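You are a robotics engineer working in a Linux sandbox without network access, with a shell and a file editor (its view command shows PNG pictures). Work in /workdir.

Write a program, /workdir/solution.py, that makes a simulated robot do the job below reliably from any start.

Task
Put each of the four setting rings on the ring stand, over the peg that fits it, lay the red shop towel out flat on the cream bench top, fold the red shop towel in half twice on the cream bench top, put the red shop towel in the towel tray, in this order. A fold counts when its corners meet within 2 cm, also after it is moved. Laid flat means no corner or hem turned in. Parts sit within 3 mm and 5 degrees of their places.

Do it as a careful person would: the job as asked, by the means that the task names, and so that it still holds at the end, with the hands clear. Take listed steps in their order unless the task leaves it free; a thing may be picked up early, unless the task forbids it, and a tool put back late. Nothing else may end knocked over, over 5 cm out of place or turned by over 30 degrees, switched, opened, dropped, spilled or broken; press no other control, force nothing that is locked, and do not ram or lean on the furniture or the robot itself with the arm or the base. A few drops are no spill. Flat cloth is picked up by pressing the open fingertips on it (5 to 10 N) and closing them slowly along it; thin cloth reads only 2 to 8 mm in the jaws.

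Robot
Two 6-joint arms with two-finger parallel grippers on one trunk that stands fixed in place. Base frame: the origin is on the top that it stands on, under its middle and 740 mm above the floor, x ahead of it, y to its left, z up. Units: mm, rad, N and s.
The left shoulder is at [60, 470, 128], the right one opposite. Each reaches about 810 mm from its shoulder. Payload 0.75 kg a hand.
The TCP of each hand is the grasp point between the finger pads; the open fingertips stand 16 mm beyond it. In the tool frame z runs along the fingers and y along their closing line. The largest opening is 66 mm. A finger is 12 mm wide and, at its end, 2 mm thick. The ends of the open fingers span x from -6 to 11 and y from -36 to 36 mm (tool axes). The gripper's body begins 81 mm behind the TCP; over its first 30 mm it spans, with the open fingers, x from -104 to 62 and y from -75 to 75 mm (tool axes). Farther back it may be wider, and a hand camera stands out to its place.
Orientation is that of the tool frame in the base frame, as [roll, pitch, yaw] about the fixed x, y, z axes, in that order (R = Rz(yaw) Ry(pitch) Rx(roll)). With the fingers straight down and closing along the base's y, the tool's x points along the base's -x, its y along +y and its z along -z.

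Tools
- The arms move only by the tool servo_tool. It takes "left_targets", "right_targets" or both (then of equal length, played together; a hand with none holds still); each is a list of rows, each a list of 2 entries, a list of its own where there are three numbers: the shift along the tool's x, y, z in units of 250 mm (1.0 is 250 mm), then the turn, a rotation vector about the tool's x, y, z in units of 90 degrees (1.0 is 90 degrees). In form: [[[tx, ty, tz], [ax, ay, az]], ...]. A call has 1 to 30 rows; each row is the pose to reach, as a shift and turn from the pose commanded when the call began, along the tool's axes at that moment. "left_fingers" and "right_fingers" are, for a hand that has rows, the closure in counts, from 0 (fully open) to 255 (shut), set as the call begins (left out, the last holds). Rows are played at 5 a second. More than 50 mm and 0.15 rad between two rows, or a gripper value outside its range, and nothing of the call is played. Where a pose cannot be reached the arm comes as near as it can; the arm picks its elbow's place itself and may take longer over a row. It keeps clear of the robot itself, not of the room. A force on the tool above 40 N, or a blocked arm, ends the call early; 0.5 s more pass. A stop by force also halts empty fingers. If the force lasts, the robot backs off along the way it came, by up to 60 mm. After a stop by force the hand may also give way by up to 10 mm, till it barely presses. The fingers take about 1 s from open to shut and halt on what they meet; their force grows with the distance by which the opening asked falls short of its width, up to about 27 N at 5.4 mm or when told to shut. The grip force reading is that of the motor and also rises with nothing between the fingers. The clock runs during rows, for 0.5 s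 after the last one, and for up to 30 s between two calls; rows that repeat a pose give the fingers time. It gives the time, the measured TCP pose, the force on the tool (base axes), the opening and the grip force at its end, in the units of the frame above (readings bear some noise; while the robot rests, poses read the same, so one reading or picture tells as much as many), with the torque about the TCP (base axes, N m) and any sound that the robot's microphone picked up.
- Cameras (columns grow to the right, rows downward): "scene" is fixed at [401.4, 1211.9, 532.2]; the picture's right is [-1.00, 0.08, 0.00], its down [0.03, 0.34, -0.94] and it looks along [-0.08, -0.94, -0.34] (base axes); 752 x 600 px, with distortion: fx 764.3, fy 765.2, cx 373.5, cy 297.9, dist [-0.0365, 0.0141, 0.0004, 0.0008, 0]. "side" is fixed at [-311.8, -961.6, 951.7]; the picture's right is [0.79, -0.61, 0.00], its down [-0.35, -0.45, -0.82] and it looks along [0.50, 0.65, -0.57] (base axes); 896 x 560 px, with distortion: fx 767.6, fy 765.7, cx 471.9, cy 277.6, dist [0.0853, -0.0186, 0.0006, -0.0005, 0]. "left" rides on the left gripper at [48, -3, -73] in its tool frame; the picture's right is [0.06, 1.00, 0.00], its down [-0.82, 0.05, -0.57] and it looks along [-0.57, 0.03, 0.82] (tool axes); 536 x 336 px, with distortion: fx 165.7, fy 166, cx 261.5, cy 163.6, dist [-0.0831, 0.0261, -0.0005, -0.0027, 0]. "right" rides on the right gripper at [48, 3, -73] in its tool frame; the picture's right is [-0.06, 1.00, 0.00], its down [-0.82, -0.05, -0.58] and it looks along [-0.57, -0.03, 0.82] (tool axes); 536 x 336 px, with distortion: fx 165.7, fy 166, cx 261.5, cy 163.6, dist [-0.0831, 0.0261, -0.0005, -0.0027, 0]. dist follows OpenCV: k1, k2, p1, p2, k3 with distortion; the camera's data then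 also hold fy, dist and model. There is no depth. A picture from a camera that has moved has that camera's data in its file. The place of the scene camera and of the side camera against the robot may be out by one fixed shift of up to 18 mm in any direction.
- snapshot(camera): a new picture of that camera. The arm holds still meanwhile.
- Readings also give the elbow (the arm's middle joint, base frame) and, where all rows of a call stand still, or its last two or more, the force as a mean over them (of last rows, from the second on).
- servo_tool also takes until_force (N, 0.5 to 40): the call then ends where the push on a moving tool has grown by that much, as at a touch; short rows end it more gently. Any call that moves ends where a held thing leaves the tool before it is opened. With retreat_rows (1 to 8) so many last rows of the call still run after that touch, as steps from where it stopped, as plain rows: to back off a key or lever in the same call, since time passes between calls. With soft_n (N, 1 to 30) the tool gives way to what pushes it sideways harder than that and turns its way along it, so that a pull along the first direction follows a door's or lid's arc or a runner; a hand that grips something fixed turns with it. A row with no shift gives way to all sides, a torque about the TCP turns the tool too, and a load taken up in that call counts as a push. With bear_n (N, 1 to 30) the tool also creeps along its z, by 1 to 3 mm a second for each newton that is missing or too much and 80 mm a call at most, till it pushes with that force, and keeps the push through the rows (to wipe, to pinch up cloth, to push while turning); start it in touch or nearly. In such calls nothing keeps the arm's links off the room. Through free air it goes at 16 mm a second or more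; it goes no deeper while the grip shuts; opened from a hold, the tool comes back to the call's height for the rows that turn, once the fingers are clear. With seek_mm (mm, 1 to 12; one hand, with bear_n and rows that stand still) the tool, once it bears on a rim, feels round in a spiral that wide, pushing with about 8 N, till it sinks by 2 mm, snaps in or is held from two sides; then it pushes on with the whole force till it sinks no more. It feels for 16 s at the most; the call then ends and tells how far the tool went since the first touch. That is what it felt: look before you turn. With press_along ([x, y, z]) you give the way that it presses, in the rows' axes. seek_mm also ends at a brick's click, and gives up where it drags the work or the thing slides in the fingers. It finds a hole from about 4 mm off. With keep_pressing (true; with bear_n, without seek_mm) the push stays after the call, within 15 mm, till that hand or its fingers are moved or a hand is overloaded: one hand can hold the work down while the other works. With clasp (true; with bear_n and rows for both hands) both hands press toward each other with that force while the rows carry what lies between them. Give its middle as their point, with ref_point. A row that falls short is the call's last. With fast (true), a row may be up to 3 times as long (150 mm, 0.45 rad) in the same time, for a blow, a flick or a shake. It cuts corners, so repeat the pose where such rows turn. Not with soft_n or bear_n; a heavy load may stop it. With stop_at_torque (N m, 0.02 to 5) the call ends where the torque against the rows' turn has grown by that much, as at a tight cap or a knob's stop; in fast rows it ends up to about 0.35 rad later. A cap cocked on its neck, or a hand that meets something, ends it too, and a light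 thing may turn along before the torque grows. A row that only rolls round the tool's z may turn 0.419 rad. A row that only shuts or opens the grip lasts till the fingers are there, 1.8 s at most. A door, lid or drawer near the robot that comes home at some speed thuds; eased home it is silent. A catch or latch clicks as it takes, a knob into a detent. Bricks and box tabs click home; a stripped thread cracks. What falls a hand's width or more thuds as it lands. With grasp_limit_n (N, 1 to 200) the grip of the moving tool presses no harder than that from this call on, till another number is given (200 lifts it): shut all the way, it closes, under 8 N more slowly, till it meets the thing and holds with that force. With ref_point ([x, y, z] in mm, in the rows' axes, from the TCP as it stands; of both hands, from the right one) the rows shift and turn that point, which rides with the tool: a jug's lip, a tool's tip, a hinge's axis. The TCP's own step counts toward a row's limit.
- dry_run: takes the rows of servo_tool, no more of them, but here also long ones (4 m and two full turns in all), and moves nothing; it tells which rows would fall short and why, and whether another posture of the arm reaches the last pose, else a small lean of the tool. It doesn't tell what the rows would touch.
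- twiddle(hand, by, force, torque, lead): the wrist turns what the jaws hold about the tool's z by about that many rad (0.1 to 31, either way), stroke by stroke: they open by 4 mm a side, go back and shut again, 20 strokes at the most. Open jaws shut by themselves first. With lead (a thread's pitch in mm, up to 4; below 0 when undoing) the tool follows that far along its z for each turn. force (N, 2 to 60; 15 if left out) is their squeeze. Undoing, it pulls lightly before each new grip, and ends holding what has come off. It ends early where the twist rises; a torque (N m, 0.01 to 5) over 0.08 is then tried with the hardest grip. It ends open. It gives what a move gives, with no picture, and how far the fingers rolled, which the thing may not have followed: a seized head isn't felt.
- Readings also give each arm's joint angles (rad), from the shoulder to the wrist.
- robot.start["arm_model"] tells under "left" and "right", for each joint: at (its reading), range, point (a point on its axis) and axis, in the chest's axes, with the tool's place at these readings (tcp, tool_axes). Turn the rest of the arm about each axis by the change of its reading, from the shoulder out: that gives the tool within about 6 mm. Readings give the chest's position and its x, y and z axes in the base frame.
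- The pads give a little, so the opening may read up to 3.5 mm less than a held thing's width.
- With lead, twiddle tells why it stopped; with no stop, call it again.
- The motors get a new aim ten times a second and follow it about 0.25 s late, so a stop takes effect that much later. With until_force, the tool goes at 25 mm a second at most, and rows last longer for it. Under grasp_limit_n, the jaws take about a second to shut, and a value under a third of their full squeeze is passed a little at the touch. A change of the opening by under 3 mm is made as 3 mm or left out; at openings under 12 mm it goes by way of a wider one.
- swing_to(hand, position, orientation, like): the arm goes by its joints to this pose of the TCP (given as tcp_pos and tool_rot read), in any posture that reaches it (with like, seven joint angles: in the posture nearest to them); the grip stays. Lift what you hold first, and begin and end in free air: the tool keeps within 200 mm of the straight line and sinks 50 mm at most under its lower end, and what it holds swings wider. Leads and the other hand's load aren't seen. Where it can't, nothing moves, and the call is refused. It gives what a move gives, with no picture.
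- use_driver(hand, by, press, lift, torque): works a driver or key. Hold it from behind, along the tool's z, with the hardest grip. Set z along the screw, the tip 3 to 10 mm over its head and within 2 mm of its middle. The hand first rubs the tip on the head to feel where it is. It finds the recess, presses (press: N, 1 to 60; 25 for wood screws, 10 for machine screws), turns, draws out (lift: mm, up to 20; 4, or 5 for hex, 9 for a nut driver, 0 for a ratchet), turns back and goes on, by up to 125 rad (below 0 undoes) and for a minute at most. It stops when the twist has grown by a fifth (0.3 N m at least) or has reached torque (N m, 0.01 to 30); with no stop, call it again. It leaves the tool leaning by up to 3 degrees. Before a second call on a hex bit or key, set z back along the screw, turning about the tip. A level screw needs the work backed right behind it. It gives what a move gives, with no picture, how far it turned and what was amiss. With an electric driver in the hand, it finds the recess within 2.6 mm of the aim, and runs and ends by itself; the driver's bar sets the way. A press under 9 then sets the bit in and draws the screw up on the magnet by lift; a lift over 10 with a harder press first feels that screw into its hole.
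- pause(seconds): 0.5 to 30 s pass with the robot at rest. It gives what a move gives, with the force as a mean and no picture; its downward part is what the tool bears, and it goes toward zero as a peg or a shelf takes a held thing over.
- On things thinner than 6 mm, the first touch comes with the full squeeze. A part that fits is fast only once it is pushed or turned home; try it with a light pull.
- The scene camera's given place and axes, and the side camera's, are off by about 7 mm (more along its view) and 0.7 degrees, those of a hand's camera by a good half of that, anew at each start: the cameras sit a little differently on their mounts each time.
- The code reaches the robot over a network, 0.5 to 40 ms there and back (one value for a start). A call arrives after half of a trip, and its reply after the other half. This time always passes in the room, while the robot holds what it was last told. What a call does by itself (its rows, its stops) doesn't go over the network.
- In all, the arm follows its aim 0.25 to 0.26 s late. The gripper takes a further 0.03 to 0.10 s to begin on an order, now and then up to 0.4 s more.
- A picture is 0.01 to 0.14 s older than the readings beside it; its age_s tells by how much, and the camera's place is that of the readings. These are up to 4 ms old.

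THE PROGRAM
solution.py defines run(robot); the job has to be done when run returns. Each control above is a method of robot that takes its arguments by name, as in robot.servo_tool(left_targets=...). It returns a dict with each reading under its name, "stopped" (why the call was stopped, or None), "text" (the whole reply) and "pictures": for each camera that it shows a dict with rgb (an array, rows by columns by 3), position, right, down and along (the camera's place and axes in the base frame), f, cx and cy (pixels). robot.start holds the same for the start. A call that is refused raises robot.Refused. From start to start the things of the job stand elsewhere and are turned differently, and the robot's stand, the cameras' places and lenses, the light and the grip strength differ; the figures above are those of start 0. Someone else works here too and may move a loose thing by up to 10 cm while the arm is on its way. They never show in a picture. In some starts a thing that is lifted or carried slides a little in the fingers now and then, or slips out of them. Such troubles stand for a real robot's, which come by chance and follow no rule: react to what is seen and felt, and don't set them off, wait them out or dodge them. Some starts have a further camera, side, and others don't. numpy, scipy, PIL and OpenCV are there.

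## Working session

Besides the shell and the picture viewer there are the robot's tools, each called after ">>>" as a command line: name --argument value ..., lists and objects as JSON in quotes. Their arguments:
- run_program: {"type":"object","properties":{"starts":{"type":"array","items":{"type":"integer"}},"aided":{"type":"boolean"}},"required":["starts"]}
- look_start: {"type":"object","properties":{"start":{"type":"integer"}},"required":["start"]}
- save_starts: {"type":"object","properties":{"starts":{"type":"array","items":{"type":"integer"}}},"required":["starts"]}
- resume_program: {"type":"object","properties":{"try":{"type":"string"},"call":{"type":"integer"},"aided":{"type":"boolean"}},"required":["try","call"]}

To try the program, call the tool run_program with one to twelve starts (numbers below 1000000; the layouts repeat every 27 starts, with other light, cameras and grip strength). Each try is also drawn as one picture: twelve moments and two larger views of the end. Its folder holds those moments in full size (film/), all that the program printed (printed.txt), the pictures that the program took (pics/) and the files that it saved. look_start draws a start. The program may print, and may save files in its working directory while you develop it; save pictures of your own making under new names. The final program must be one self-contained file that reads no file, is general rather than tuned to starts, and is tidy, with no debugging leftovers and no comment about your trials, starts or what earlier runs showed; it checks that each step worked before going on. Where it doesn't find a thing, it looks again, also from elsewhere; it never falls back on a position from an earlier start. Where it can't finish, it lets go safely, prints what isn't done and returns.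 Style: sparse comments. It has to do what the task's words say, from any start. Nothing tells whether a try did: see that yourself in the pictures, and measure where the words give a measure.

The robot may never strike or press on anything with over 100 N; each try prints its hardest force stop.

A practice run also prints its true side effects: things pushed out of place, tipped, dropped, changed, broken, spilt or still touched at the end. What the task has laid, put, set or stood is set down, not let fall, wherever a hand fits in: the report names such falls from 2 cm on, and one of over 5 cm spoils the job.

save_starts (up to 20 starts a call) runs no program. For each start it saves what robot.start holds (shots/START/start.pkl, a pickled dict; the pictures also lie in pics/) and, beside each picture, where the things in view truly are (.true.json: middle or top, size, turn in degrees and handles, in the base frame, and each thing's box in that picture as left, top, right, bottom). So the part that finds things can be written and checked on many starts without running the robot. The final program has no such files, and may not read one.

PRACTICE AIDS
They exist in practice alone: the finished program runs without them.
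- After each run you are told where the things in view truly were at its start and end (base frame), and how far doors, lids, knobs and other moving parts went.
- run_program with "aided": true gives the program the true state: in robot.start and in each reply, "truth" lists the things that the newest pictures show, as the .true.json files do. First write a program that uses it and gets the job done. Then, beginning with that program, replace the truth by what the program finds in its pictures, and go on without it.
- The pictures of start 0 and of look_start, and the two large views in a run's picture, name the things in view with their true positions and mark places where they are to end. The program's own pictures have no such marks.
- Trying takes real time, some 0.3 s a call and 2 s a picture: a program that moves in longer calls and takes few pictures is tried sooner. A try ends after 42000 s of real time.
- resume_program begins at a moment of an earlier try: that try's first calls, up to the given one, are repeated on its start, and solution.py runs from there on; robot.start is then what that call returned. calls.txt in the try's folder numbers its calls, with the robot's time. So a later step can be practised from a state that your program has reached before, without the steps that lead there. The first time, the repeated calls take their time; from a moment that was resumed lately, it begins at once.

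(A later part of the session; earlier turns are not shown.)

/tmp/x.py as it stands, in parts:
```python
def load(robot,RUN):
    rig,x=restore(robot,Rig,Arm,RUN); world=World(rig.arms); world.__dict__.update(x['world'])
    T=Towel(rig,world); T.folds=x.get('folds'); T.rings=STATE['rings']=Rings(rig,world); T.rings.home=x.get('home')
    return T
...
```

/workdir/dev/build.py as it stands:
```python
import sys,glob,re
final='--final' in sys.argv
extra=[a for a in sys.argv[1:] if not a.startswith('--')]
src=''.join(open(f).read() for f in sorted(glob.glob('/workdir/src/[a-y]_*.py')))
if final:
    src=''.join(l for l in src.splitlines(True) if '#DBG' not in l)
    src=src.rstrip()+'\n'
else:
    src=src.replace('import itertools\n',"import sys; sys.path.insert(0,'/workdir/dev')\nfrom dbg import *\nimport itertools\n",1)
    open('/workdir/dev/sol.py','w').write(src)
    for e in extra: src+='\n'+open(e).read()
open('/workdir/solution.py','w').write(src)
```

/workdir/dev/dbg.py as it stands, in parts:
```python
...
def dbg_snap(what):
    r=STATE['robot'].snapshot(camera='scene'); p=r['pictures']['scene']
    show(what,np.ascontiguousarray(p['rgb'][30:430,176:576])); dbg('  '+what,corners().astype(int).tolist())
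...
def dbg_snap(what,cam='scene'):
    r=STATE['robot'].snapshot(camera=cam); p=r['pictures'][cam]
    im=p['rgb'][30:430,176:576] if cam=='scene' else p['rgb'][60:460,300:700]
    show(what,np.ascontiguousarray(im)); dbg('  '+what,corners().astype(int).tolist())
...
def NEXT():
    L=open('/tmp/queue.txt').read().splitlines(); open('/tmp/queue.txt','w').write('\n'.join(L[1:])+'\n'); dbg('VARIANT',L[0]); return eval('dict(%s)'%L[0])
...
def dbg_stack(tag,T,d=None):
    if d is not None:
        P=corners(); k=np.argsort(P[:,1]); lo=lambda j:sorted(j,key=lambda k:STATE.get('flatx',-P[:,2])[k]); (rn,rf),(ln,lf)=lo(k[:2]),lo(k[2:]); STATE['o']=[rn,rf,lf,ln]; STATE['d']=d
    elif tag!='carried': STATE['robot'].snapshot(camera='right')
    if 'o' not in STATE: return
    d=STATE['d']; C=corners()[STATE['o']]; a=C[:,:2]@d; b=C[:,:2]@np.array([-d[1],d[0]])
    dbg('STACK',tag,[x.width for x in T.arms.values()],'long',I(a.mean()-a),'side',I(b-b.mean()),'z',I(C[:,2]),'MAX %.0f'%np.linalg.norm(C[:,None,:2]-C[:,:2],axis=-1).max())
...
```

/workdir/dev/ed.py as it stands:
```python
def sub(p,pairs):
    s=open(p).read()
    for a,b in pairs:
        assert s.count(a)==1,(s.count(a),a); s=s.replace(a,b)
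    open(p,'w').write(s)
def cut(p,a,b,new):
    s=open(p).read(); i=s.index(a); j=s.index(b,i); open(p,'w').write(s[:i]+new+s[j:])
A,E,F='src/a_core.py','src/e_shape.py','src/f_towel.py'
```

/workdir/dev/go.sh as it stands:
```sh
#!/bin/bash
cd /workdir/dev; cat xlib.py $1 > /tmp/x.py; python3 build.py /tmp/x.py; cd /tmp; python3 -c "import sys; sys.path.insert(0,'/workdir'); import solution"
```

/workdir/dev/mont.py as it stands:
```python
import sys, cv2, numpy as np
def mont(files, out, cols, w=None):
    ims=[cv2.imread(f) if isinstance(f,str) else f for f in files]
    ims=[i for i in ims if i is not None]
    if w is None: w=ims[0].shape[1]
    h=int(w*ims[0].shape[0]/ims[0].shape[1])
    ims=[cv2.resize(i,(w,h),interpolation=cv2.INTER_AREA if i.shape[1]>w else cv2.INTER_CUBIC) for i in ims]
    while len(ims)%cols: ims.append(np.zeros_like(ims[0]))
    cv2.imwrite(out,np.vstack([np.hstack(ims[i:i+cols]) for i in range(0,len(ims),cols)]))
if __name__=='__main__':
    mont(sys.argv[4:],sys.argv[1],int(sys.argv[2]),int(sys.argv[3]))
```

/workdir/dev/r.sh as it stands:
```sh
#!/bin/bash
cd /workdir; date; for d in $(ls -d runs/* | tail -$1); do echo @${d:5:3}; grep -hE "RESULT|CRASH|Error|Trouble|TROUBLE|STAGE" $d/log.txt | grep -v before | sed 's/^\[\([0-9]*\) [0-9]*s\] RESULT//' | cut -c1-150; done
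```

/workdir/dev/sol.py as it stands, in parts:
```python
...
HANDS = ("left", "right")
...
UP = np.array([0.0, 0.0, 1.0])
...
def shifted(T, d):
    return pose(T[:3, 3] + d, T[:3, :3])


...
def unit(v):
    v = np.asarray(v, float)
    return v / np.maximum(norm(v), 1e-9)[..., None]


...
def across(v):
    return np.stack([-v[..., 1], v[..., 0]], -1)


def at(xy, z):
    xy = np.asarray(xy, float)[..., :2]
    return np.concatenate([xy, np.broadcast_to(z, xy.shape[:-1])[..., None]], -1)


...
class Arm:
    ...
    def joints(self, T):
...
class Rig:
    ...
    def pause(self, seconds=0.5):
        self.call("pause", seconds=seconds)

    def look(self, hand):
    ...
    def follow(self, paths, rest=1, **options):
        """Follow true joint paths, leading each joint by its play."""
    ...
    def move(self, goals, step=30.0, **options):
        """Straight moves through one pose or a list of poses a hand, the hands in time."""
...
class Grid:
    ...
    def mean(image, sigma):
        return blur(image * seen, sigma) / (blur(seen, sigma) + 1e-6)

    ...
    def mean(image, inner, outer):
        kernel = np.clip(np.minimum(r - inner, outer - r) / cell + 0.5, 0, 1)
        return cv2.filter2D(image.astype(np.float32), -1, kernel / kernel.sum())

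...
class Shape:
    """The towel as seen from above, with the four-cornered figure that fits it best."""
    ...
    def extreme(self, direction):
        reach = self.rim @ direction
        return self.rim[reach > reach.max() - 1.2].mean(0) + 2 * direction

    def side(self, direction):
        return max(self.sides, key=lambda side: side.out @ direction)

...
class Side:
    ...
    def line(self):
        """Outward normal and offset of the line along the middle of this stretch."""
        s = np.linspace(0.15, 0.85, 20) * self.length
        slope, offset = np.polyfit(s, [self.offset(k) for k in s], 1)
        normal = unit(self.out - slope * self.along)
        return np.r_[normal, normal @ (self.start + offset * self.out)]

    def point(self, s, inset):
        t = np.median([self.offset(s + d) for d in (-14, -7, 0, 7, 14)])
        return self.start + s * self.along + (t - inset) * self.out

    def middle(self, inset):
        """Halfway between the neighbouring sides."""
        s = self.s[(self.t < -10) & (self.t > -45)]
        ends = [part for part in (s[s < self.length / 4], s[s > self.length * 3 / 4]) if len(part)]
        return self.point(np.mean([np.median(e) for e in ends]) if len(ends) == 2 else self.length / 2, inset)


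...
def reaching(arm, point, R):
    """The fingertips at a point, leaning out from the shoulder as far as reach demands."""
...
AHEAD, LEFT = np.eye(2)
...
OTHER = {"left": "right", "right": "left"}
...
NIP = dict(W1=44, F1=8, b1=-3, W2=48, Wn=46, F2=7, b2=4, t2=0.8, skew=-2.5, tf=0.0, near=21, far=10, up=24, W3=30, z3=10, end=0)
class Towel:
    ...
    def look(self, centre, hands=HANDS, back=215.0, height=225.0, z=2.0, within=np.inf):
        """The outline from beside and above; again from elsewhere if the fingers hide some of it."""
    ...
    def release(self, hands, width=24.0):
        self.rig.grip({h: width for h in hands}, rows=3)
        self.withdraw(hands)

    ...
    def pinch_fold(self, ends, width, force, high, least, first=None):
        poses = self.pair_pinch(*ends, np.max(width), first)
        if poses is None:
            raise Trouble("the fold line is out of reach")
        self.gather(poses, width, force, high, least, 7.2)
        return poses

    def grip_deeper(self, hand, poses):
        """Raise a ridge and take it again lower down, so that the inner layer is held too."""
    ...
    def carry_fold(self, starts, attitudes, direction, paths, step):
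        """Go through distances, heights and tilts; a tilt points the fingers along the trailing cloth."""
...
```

View /tmp/m.png

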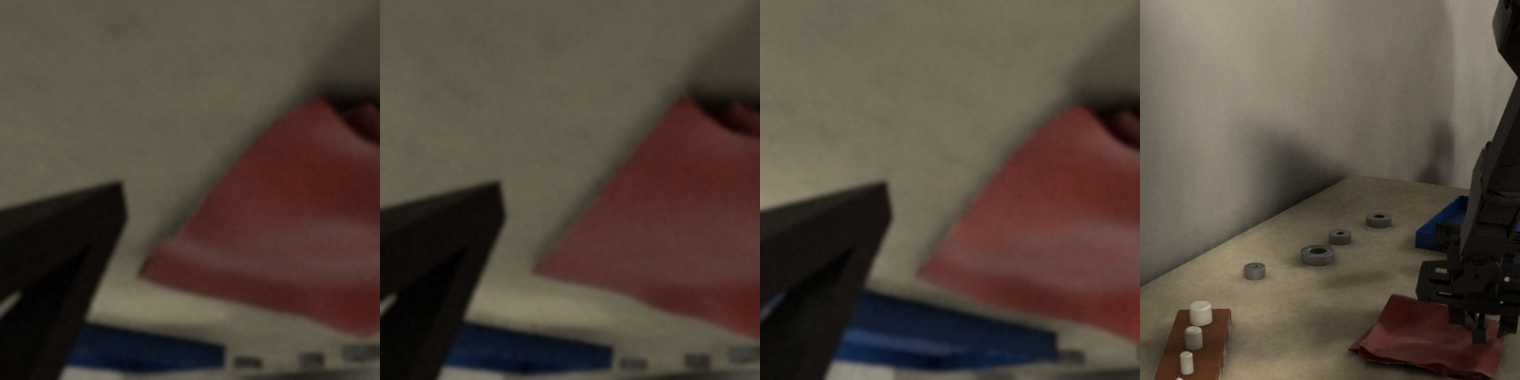

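```bash
cd /workdir && cat dev/chain2.py | head -60; cat > dev/x_g3.py <<'E'
def offsets(T,ends,direction):
    s=Shape([T.rig.look(h) for h in HANDS],T.world,3); out=[]
    lines=[s.side(d*direction).line() for d in (1,-1)]
    return np.array([np.mean([(l[2]-l[:2]@p)/(l[:2]@direction) for l in lines]) for p in ends])
def fold2(self, shape, q):
    hand, edge, crease = self.tray_hand, shape.side(-AHEAD), shape.side(AHEAD); rig=self.rig
    direction = unit(edge.point(edge.length - 25, 0) - edge.point(25, 0))
    inward, near = across(direction), edge.middle(NIP['near']) - NIP['b2'] * direction
    ends = near, near + inward * ((crease.middle(NIP['far']) - near) @ inward) + NIP['skew'] * direction
    widths = np.array([NIP['Wn'] if h == hand else NIP['W2'] for h in HANDS])
    dbg_stack('before', self, direction)
    poses = self.pinch_fold(ends, widths, NIP['F2'], 4, 1.5, hand)
    if q.get('see'): dbg('RESULT seen',offsets(self,ends,direction))
    self.grip_deeper(hand, poses)
    attitudes = {h: T[:3, :3] for h, T in poses.items()}
    starts = {hand: ends[0], OTHER[hand]: ends[1] + 5 * inward}
    end = (self.place - near) @ direction + NIP['end']
    P=q['path']
    lift = [(0, 40, 0), (0, 100, 0), (0, 165, 0), (end + P[0][0], P[0][1], 0)]
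    two=lambda path:{hand: path, OTHER[hand]: [(s, z + 14 * (z > 30), 0) for s, z, tilt in path]}
    rig.pause(0.7); self.carry_fold(starts, attitudes, direction, two(lift), 18); dbg_snap('hang5'); dbg_stack('carried', self); rig.pause(0.7)
    rig.follow({h:[self.arms[h].joints(reaching(self.arms[h],at(starts[h]+(end+s)*direction,z),attitudes[h])) for s,z,_ in p] for h,p in two([(s,z,0) for s,z in P[1:]]).items()},fast=True)
    dbg('RESULT took',STATE['t']-STATE['t0']); dbg_snap('hang5'); dbg_stack('carried', self)
    self.carry_fold(starts, attitudes, direction, two([(end-12,40,q.get('t',0.3)),(end,14,q.get('t',0.3))]), 18)
    self.release(HANDS); dbg_stack('released', self)
def run0(robot):
    v=NEXT(); ck=v.pop('ck'); T=load(robot,ck); NIP.update(v.get('nip',{}))
    n=int(ck.split('_')[-1]); L=[l for l in open('/workdir/runs/'+ck.split('/')[0]+'/log.txt') if 'STAGE flat' in l and int(l.split()[0][1:])<n]
    STATE['flatx']=np.array(eval(L[-1].split('|')[-1]))[:,0]
    fold2(T,Shape([T.rig.look(h) for h in HANDS],T.world),v)
E
sed -i 's/"RESULT|CRASH|Error|Trouble|TROUBLE|STAGE"/"RESULT|CRASH|Error|Trouble|TROUBLE|STAGE|STACK"/; s/ RESULT\/\/'"'"'/ \\(RESULT\\|STACK\\)\/\/'"'"'/' dev/r.sh; cat dev/r.sh
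bash dev/go.sh x_g3.py; cat > /tmp/queue.txt <<'E'
ck='129_start183/ck_230',see=1,nip=dict(end=50),path=[(-190,160),(-55,125),(-35,65)]
ck='129_start183/ck_230',see=1,nip=dict(end=50),path=[(-60,165),(-175,165),(-50,105),(-35,65)]
E
```

```text
import numpy as np, sys
def sim(W,L,hook,mu,damp,tau,slow,N=12,c=11.):
    M_=len(W); l=(L/N)[:,None]; g=9810.; dt=5e-4; B=g*c**3; k=6e5
    rest=np.zeros((M_,N-1)); rest[:,-2:]=hook[:,None]/2
    P=W[:,:1]+np.c_[np.zeros(M_),np.cumsum(l*np.exp(1j*(-np.pi/2+0.5*np.c_[np.zeros(M_),np.cumsum(rest,1)])),1)]; V=0*P
    h=W[:,0].copy(); hv=0*h; I=np.arange(M_); K=W.shape[1]-1; minx=np.zeros(M_); land=np.full(M_,np.nan); Z=np.zeros((M_,1))
    for n in range(-1000,int((K*0.2*slow.max()+0.4)/dt)):
        s=np.clip(n*dt/0.2/slow,0,K-1e-6); i=s.astype(int); aim=W[I,i]+(s-i)*(W[I,i+1]-W[I,i]); w=2/tau; hv+=dt*(w*w*(aim-h)-2*w*hv); h=h+dt*hv
        E=np.diff(P); d=abs(E); U=E/d; r=np.diff(V)/U; f=(k*(d-l)+200*r.real)*U
        M=B/l/l*(np.angle(U[:,1:]/U[:,:-1])-rest+0.01*np.diff(r.imag)/l); f-=(np.hstack([M,Z])-np.hstack([Z,M]))/l*1j*U
        A=-1j*g-(damp[:,None] if n>0 else 15)*V; A[:,:-1]+=f; A[:,1:]-=f
        V+=dt*A; dv=np.maximum(-P.imag/dt-V.imag,0); V+=1j*dv-np.clip(V.real,-mu[:,None]*dv,mu[:,None]*dv)
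        P+=dt*V; P[:,0]=h; V[:,0]=hv; minx=np.minimum(minx,P[:,-1].real)
        land=np.where(np.isnan(land)&(dv.max(1)>0),np.angle(-1j*(P[:,-5]-P[:,-3]))*-1,land)
    return (P[:,0]-P[:,-1]).real-L,minx,land
L0=float(sys.argv[1]); SPAN=float(sys.argv[2]); OUT=float(sys.argv[3]); NB=int(sys.argv[4]); rs=np.random.RandomState(0)
def rows(p):
    r=np.r_[[-p[1]]*NB,p[2]-1j*p[3],p[4]-1j*p[5],p[6]-1j*p[7]]; r=r*np.minimum(1,140/abs(r)); W=1j*(L0+np.clip(p[0],35,90))+np.r_[0,np.cumsum(r)]
    W=W.real+1j*np.maximum(W.imag,60); end=W.real.min()+SPAN+15j
    return np.r_[W,W[-1]+(end-W[-1])*np.arange(1,5)/4]
m=np.array([50,90,70,110,70,100,50,40.]); s=np.array([15,20,30,20,30,20,30,30.]); n,q=24,16
for it in range(7):
    C=m+s*rs.randn(n,8); C[0]=m; W=np.repeat([rows(p) for p in C],q,0); u=lambda a,b:np.tile(rs.permutation(np.linspace(a,b,q)),n)
    e,mx,land=sim(W,u(L0-25,L0+10),u(0.5,2.5),u(0.3,0.6),u(0.3,3),u(0.08,0.2),u(1,1.25))
    e=e.reshape(n,q); land=land.reshape(n,q); out=(W[:,-1].real-mx).reshape(n,q)
    sc=(e>-20).mean(1)+0.7*np.minimum(land,1.0).mean(1)-0.01*np.maximum(out-OUT,0).mean(1); o=np.argsort(-sc)[:5]
    print(it,m.round(),(e[0]>-20).mean(),np.percentile(land[0],[0,50,100]).round(2),out[0].max().round()); m=C[o].mean(0); s=0.5*s+0.5*C[o].std(0)
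print(rows(m).round())
#!/bin/bash
cd /workdir; date; for d in $(ls -d runs/* | tail -$1); do echo @${d:5:3}; grep -hE "RESULT|CRASH|Error|Trouble|TROUBLE|STAGE|STACK" $d/log.txt | grep -v before | sed 's/^\[\([0-9]*\) [0-9]*s\] \(RESULT\|STACK\)//' | cut -c1-150; done
```

>>> resume_program --try "129_start183" --call 230 --aided true

```text
start 183: the program ran to its end; ended at 371 s after 28 calls; force stops 0; side effects: none; picture: runs/133_start183/film.png
truly, at the start (base frame, mm): ring stand middle [521.0, 284.0, 21.0], turned -60.0 degrees; tiny setting ring middle [607.0, 20.0, 8.0], turned -121.0 degrees; small setting ring middle [561.0, -173.0, 8.0], turned 176.0 degrees; middle setting ring middle [539.0, -287.0, 8.0], turned 64.0 degrees; large setting ring middle [554.0, -81.0, 8.0], turned -105.0 degrees; red shop towel middle [285.0, 348.0, 17.0], its own corners [[265.0, 345.0, 1.0], [212.0, 300.0, 18.0], [229.0, 296.0, 18.0], [356.0, 419.0, 1.0]], 26% lying open; cream bench top top [335.0, 30.0, 0.0], turned -90.0 degrees; towel tray top [320.0, -320.0, 4.0], turned -90.0 degrees; towel tray middle [320.0, -320.0, 15.0], turned -90.0 degrees
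truly, at the end (base frame, mm): ring stand middle [521.0, 284.0, 21.0], turned -60.0 degrees; tiny setting ring middle [607.0, 20.0, 8.0], turned -121.0 degrees; small setting ring middle [561.0, -173.0, 8.0], turned 176.0 degrees; middle setting ring middle [539.0, -287.0, 8.0], turned 64.0 degrees; large setting ring middle [554.0, -81.0, 8.0], turned -105.0 degrees; red shop towel middle [299.0, 4.0, 13.0], its own corners [[238.0, 69.0, 7.0], [246.0, 46.0, 1.0], [241.0, 61.0, 3.0], [236.0, 64.0, 5.0]], 17% lying open; cream bench top top [335.0, 30.0, 0.0], turned -90.0 degrees; towel tray top [320.0, -320.0, 4.0], turned -90.0 degrees; towel tray middle [320.0, -320.0, 15.0], turned -90.0 degrees
```

>>> resume_program --try "129_start183" --call 230 --aided true

```text
start 183: the program ran to its end; ended at 370 s after 28 calls; force stops 0; side effects: none; picture: runs/134_start183/film.png
truly, at the start (base frame, mm): ring stand middle [521.0, 284.0, 21.0], turned -60.0 degrees; tiny setting ring middle [607.0, 20.0, 8.0], turned -121.0 degrees; small setting ring middle [561.0, -173.0, 8.0], turned 176.0 degrees; middle setting ring middle [539.0, -287.0, 8.0], turned 64.0 degrees; large setting ring middle [554.0, -81.0, 8.0], turned -105.0 degrees; red shop towel middle [285.0, 348.0, 17.0], its own corners [[265.0, 345.0, 1.0], [212.0, 300.0, 18.0], [229.0, 296.0, 18.0], [356.0, 419.0, 1.0]], 26% lying open; cream bench top top [335.0, 30.0, 0.0], turned -90.0 degrees; towel tray top [320.0, -320.0, 4.0], turned -90.0 degrees; towel tray middle [320.0, -320.0, 15.0], turned -90.0 degrees
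truly, at the end (base frame, mm): ring stand middle [521.0, 284.0, 21.0], turned -60.0 degrees; tiny setting ring middle [607.0, 20.0, 8.0], turned -121.0 degrees; small setting ring middle [561.0, -173.0, 8.0], turned 176.0 degrees; middle setting ring middle [539.0, -287.0, 8.0], turned 64.0 degrees; large setting ring middle [554.0, -81.0, 8.0], turned -105.0 degrees; red shop towel middle [299.0, 0.0, 10.0], its own corners [[223.0, 46.0, 8.0], [234.0, 44.0, 1.0], [226.0, 51.0, 4.0], [228.0, 50.0, 8.0]], 19% lying open; cream bench top top [335.0, 30.0, 0.0], turned -90.0 degrees; towel tray top [320.0, -320.0, 4.0], turned -90.0 degrees; towel tray middle [320.0, -320.0, 15.0], turned -90.0 degrees
```

```bash
cd /workdir && bash dev/r.sh 2; python3 dev/mont.py /tmp/m.png 6 250 runs/13[34]*/0*.png
```

```text
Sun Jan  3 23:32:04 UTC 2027
@133
 seen [-4.34 -3.29]
 raised [2.7, 2.9] long [-137,-140,138,140] side [2,3,-2,-4] z [3,1,4,7] MAX 280
 again [2.7, 4.0] long [-123,-125,123,125] side [1,0,0,-2] z [3,1,4,7] MAX 250
 carried [2.3, 4.0] long [-26,3,7,17] side [1,3,-1,-4] z [31,25,35,36] MAX 43
 took 1.30
 carried [2.2, 4.0] long [-14,2,5,8] side [5,0,-4,-2] z [1,3,6,8] MAX 23
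 released [24.1, 23.9] long [-14,1,4,9] side [6,1,-4,-2] z [1,3,5,7] MAX 24
@134
 seen [-3.12 -3.8 ]
 raised [2.5, 2.9] long [-137,-141,138,140] side [2,3,-1,-4] z [3,1,4,7] MAX 281
 again [2.5, 4.0] long [-124,-122,123,123] side [2,0,1,-3] z [4,1,5,6] MAX 247
 carried [2.3, 4.0] long [-16,-3,11,7] side [0,-1,4,-2] z [29,25,31,32] MAX 26
 took 1.70
 carried [2.3, 4.0] long [-6,3,2,0] side [5,-2,1,-4] z [1,4,9,9] MAX 11
 released [24.5, 23.9] long [-4,3,2,-2] side [6,-2,0,-5] z [1,4,8,8] MAX 11
```

View /tmp/m.png

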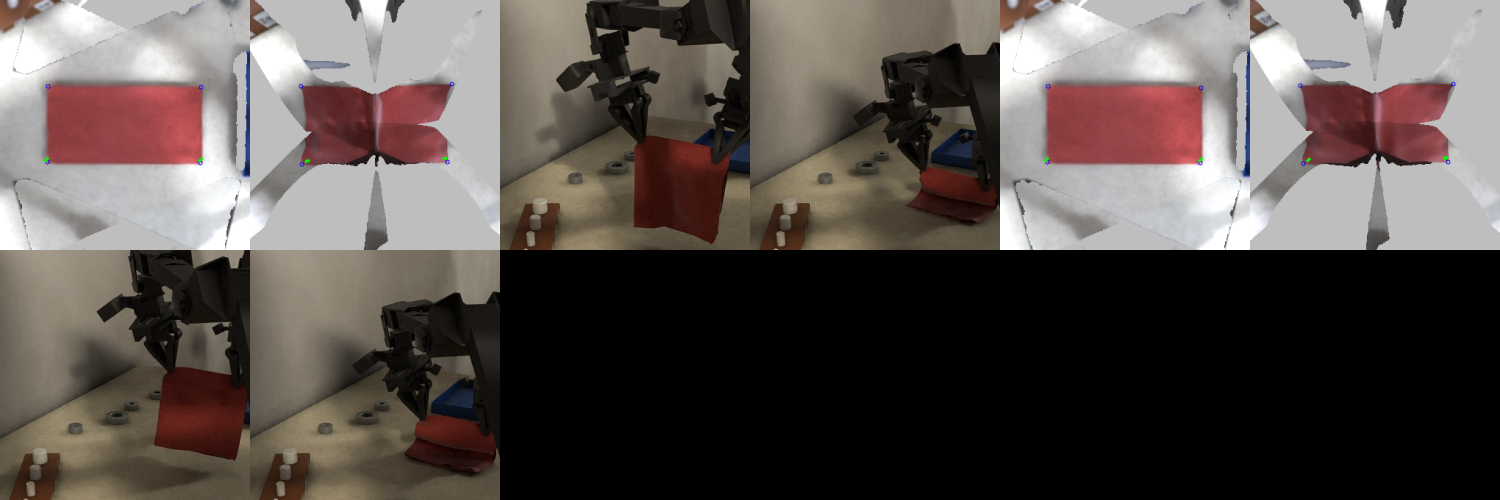

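```bash
cd /workdir && python3 - <<'E'
import sys; sys.path.insert(0,'dev')
from ed import *
X='dev/x_g3.py'
cut(X,"def offsets","def fold2",'''def offsets(T,ends,direction):
    s=Shape([T.rig.look(h) for h in HANDS],T.world,3)
    return np.array([np.mean([(s.extreme(unit(d*direction+side*across(direction)))-p)@direction for d in (1,-1)]) for p,side in zip(ends,(-1,1))])
''')
sub(X,[("""    if q.get('see'): dbg('RESULT seen',offsets(self,ends,direction))
    self.grip_deeper(hand, poses)
""","""    if q.get('see'): rig.move({h: shifted(T, NIP['up'] * UP) for h, T in poses.items()}, step=10); dbg('RESULT seen',offsets(self,ends,direction))
    self.grip_deeper(hand, poses)
"""),("two([(end-12,40,q.get('t',0.3)),(end,14,q.get('t',0.3))])","two([(end-60,80,q.get('t',0.3)),(end-15,40,q.get('t',0.3)),(end,14,q.get('t',0.3))])")])
E
bash dev/go.sh x_g3.py; cat > /tmp/queue.txt <<'E'
ck='129_start183/ck_230',see=1,nip=dict(end=50),path=[(-130,165),(-245,165),(-125,115),(-115,105)]
ck='129_start175/ck_256',see=1,nip=dict(end=50),path=[(-130,165),(-245,165),(-125,115),(-115,105)]
E
```

```text
(no output)
```

>>> resume_program --try "129_start183" --call 230 --aided true

```text
start 183: the program ran to its end; ended at 373 s after 29 calls; force stops 0; side effects: none; picture: runs/135_start183/film.png
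truly, at the start (base frame, mm): ring stand middle [521.0, 284.0, 21.0], turned -60.0 degrees; tiny setting ring middle [607.0, 20.0, 8.0], turned -121.0 degrees; small setting ring middle [561.0, -173.0, 8.0], turned 176.0 degrees; middle setting ring middle [539.0, -287.0, 8.0], turned 64.0 degrees; large setting ring middle [554.0, -81.0, 8.0], turned -105.0 degrees; red shop towel middle [285.0, 348.0, 17.0], its own corners [[265.0, 345.0, 1.0], [212.0, 300.0, 18.0], [229.0, 296.0, 18.0], [356.0, 419.0, 1.0]], 26% lying open; cream bench top top [335.0, 30.0, 0.0], turned -90.0 degrees; towel tray top [320.0, -320.0, 4.0], turned -90.0 degrees; towel tray middle [320.0, -320.0, 15.0], turned -90.0 degrees
truly, at the end (base frame, mm): ring stand middle [521.0, 284.0, 21.0], turned -60.0 degrees; tiny setting ring middle [607.0, 20.0, 8.0], turned -121.0 degrees; small setting ring middle [561.0, -173.0, 8.0], turned 176.0 degrees; middle setting ring middle [539.0, -287.0, 8.0], turned 64.0 degrees; large setting ring middle [554.0, -81.0, 8.0], turned -105.0 degrees; red shop towel middle [298.0, 39.0, 7.0], its own corners [[226.0, 116.0, 9.0], [238.0, 104.0, 1.0], [227.0, 117.0, 3.0], [228.0, 116.0, 7.0]], 24% lying open; cream bench top top [335.0, 30.0, 0.0], turned -90.0 degrees; towel tray top [320.0, -320.0, 4.0], turned -90.0 degrees; towel tray middle [320.0, -320.0, 15.0], turned -90.0 degrees
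```

>>> resume_program --try "129_start175" --call 256 --aided true

```text
start 175: the program ran to its end; ended at 406 s after 29 calls; force stops 0; side effects: none; picture: runs/136_start175/film.png
truly, at the start (base frame, mm): ring stand middle [579.0, 304.0, 21.0], turned -146.0 degrees; tiny setting ring middle [404.0, -546.0, 8.0], turned -106.0 degrees; small setting ring middle [540.0, -369.0, 8.0], turned -37.0 degrees; middle setting ring middle [526.0, -223.0, 8.0], turned -151.0 degrees; large setting ring middle [652.0, -296.0, 8.0], turned -109.0 degrees; red shop towel middle [265.0, 337.0, 17.0], its own corners [[238.0, 333.0, 1.0], [201.0, 272.0, 7.0], [188.0, 291.0, 29.0], [381.0, 425.0, 1.0]], 24% lying open; cream bench top top [335.0, 30.0, 0.0], turned -90.0 degrees; towel tray top [320.0, -320.0, 4.0], turned -90.0 degrees; towel tray middle [320.0, -320.0, 15.0], turned -90.0 degrees
truly, at the end (base frame, mm): ring stand middle [579.0, 304.0, 21.0], turned -146.0 degrees; tiny setting ring middle [404.0, -546.0, 8.0], turned -106.0 degrees; small setting ring middle [540.0, -369.0, 8.0], turned -37.0 degrees; middle setting ring middle [526.0, -223.0, 8.0], turned -151.0 degrees; large setting ring middle [652.0, -296.0, 8.0], turned -109.0 degrees; red shop towel middle [294.0, 35.0, 4.0], its own corners [[221.0, 117.0, 8.0], [223.0, 105.0, 1.0], [219.0, 110.0, 3.0], [228.0, 115.0, 4.0]], 27% lying open; cream bench top top [335.0, 30.0, 0.0], turned -90.0 degrees; towel tray top [320.0, -320.0, 4.0], turned -90.0 degrees; towel tray middle [320.0, -320.0, 15.0], turned -90.0 degrees
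```

```bash
cd /workdir && bash dev/r.sh 2; python3 dev/mont.py /tmp/m.png 4 250 $(for d in $(ls -d runs/* | tail -2); do ls $d/0*.png; done)
```

```text
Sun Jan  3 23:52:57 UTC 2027
@135
 seen [-2.71  3.06]
 raised [2.7, 3.1] long [-136,-140,136,139] side [2,4,-1,-4] z [3,1,4,7] MAX 279
 again [2.7, 4.0] long [-123,-127,124,125] side [2,2,-1,-3] z [3,1,5,7] MAX 252
 carried [2.7, 3.8] long [-18,2,7,8] side [2,1,-1,-3] z [28,23,30,32] MAX 26
 took 1.70
 carried [2.7, 3.8] long [-11,4,4,3] side [7,-3,-1,-4] z [1,3,5,6] MAX 18
 released [23.6, 23.8] long [-9,4,3,3] side [8,-3,-2,-4] z [1,3,7,9] MAX 17
@136
 seen [0.52 3.45]
 raised [3.5, 3.7] long [-139,-139,139,139] side [0,4,1,-5] z [4,1,1,4] MAX 279
 again [3.5, 3.7] long [-124,-126,124,125] side [0,3,1,-5] z [4,1,1,4] MAX 251
 carried [3.5, 3.7] long [-23,-10,14,20] side [0,-2,7,-5] z [31,26,29,33] MAX 43
 took 1.70
 carried [3.5, 3.7] long [-7,-2,1,7] side [-1,-4,7,-3] z [1,3,4,4] MAX 14
 released [24.4, 23.8] long [-7,-2,3,5] side [0,-4,5,-2] z [1,3,4,8] MAX 12
```

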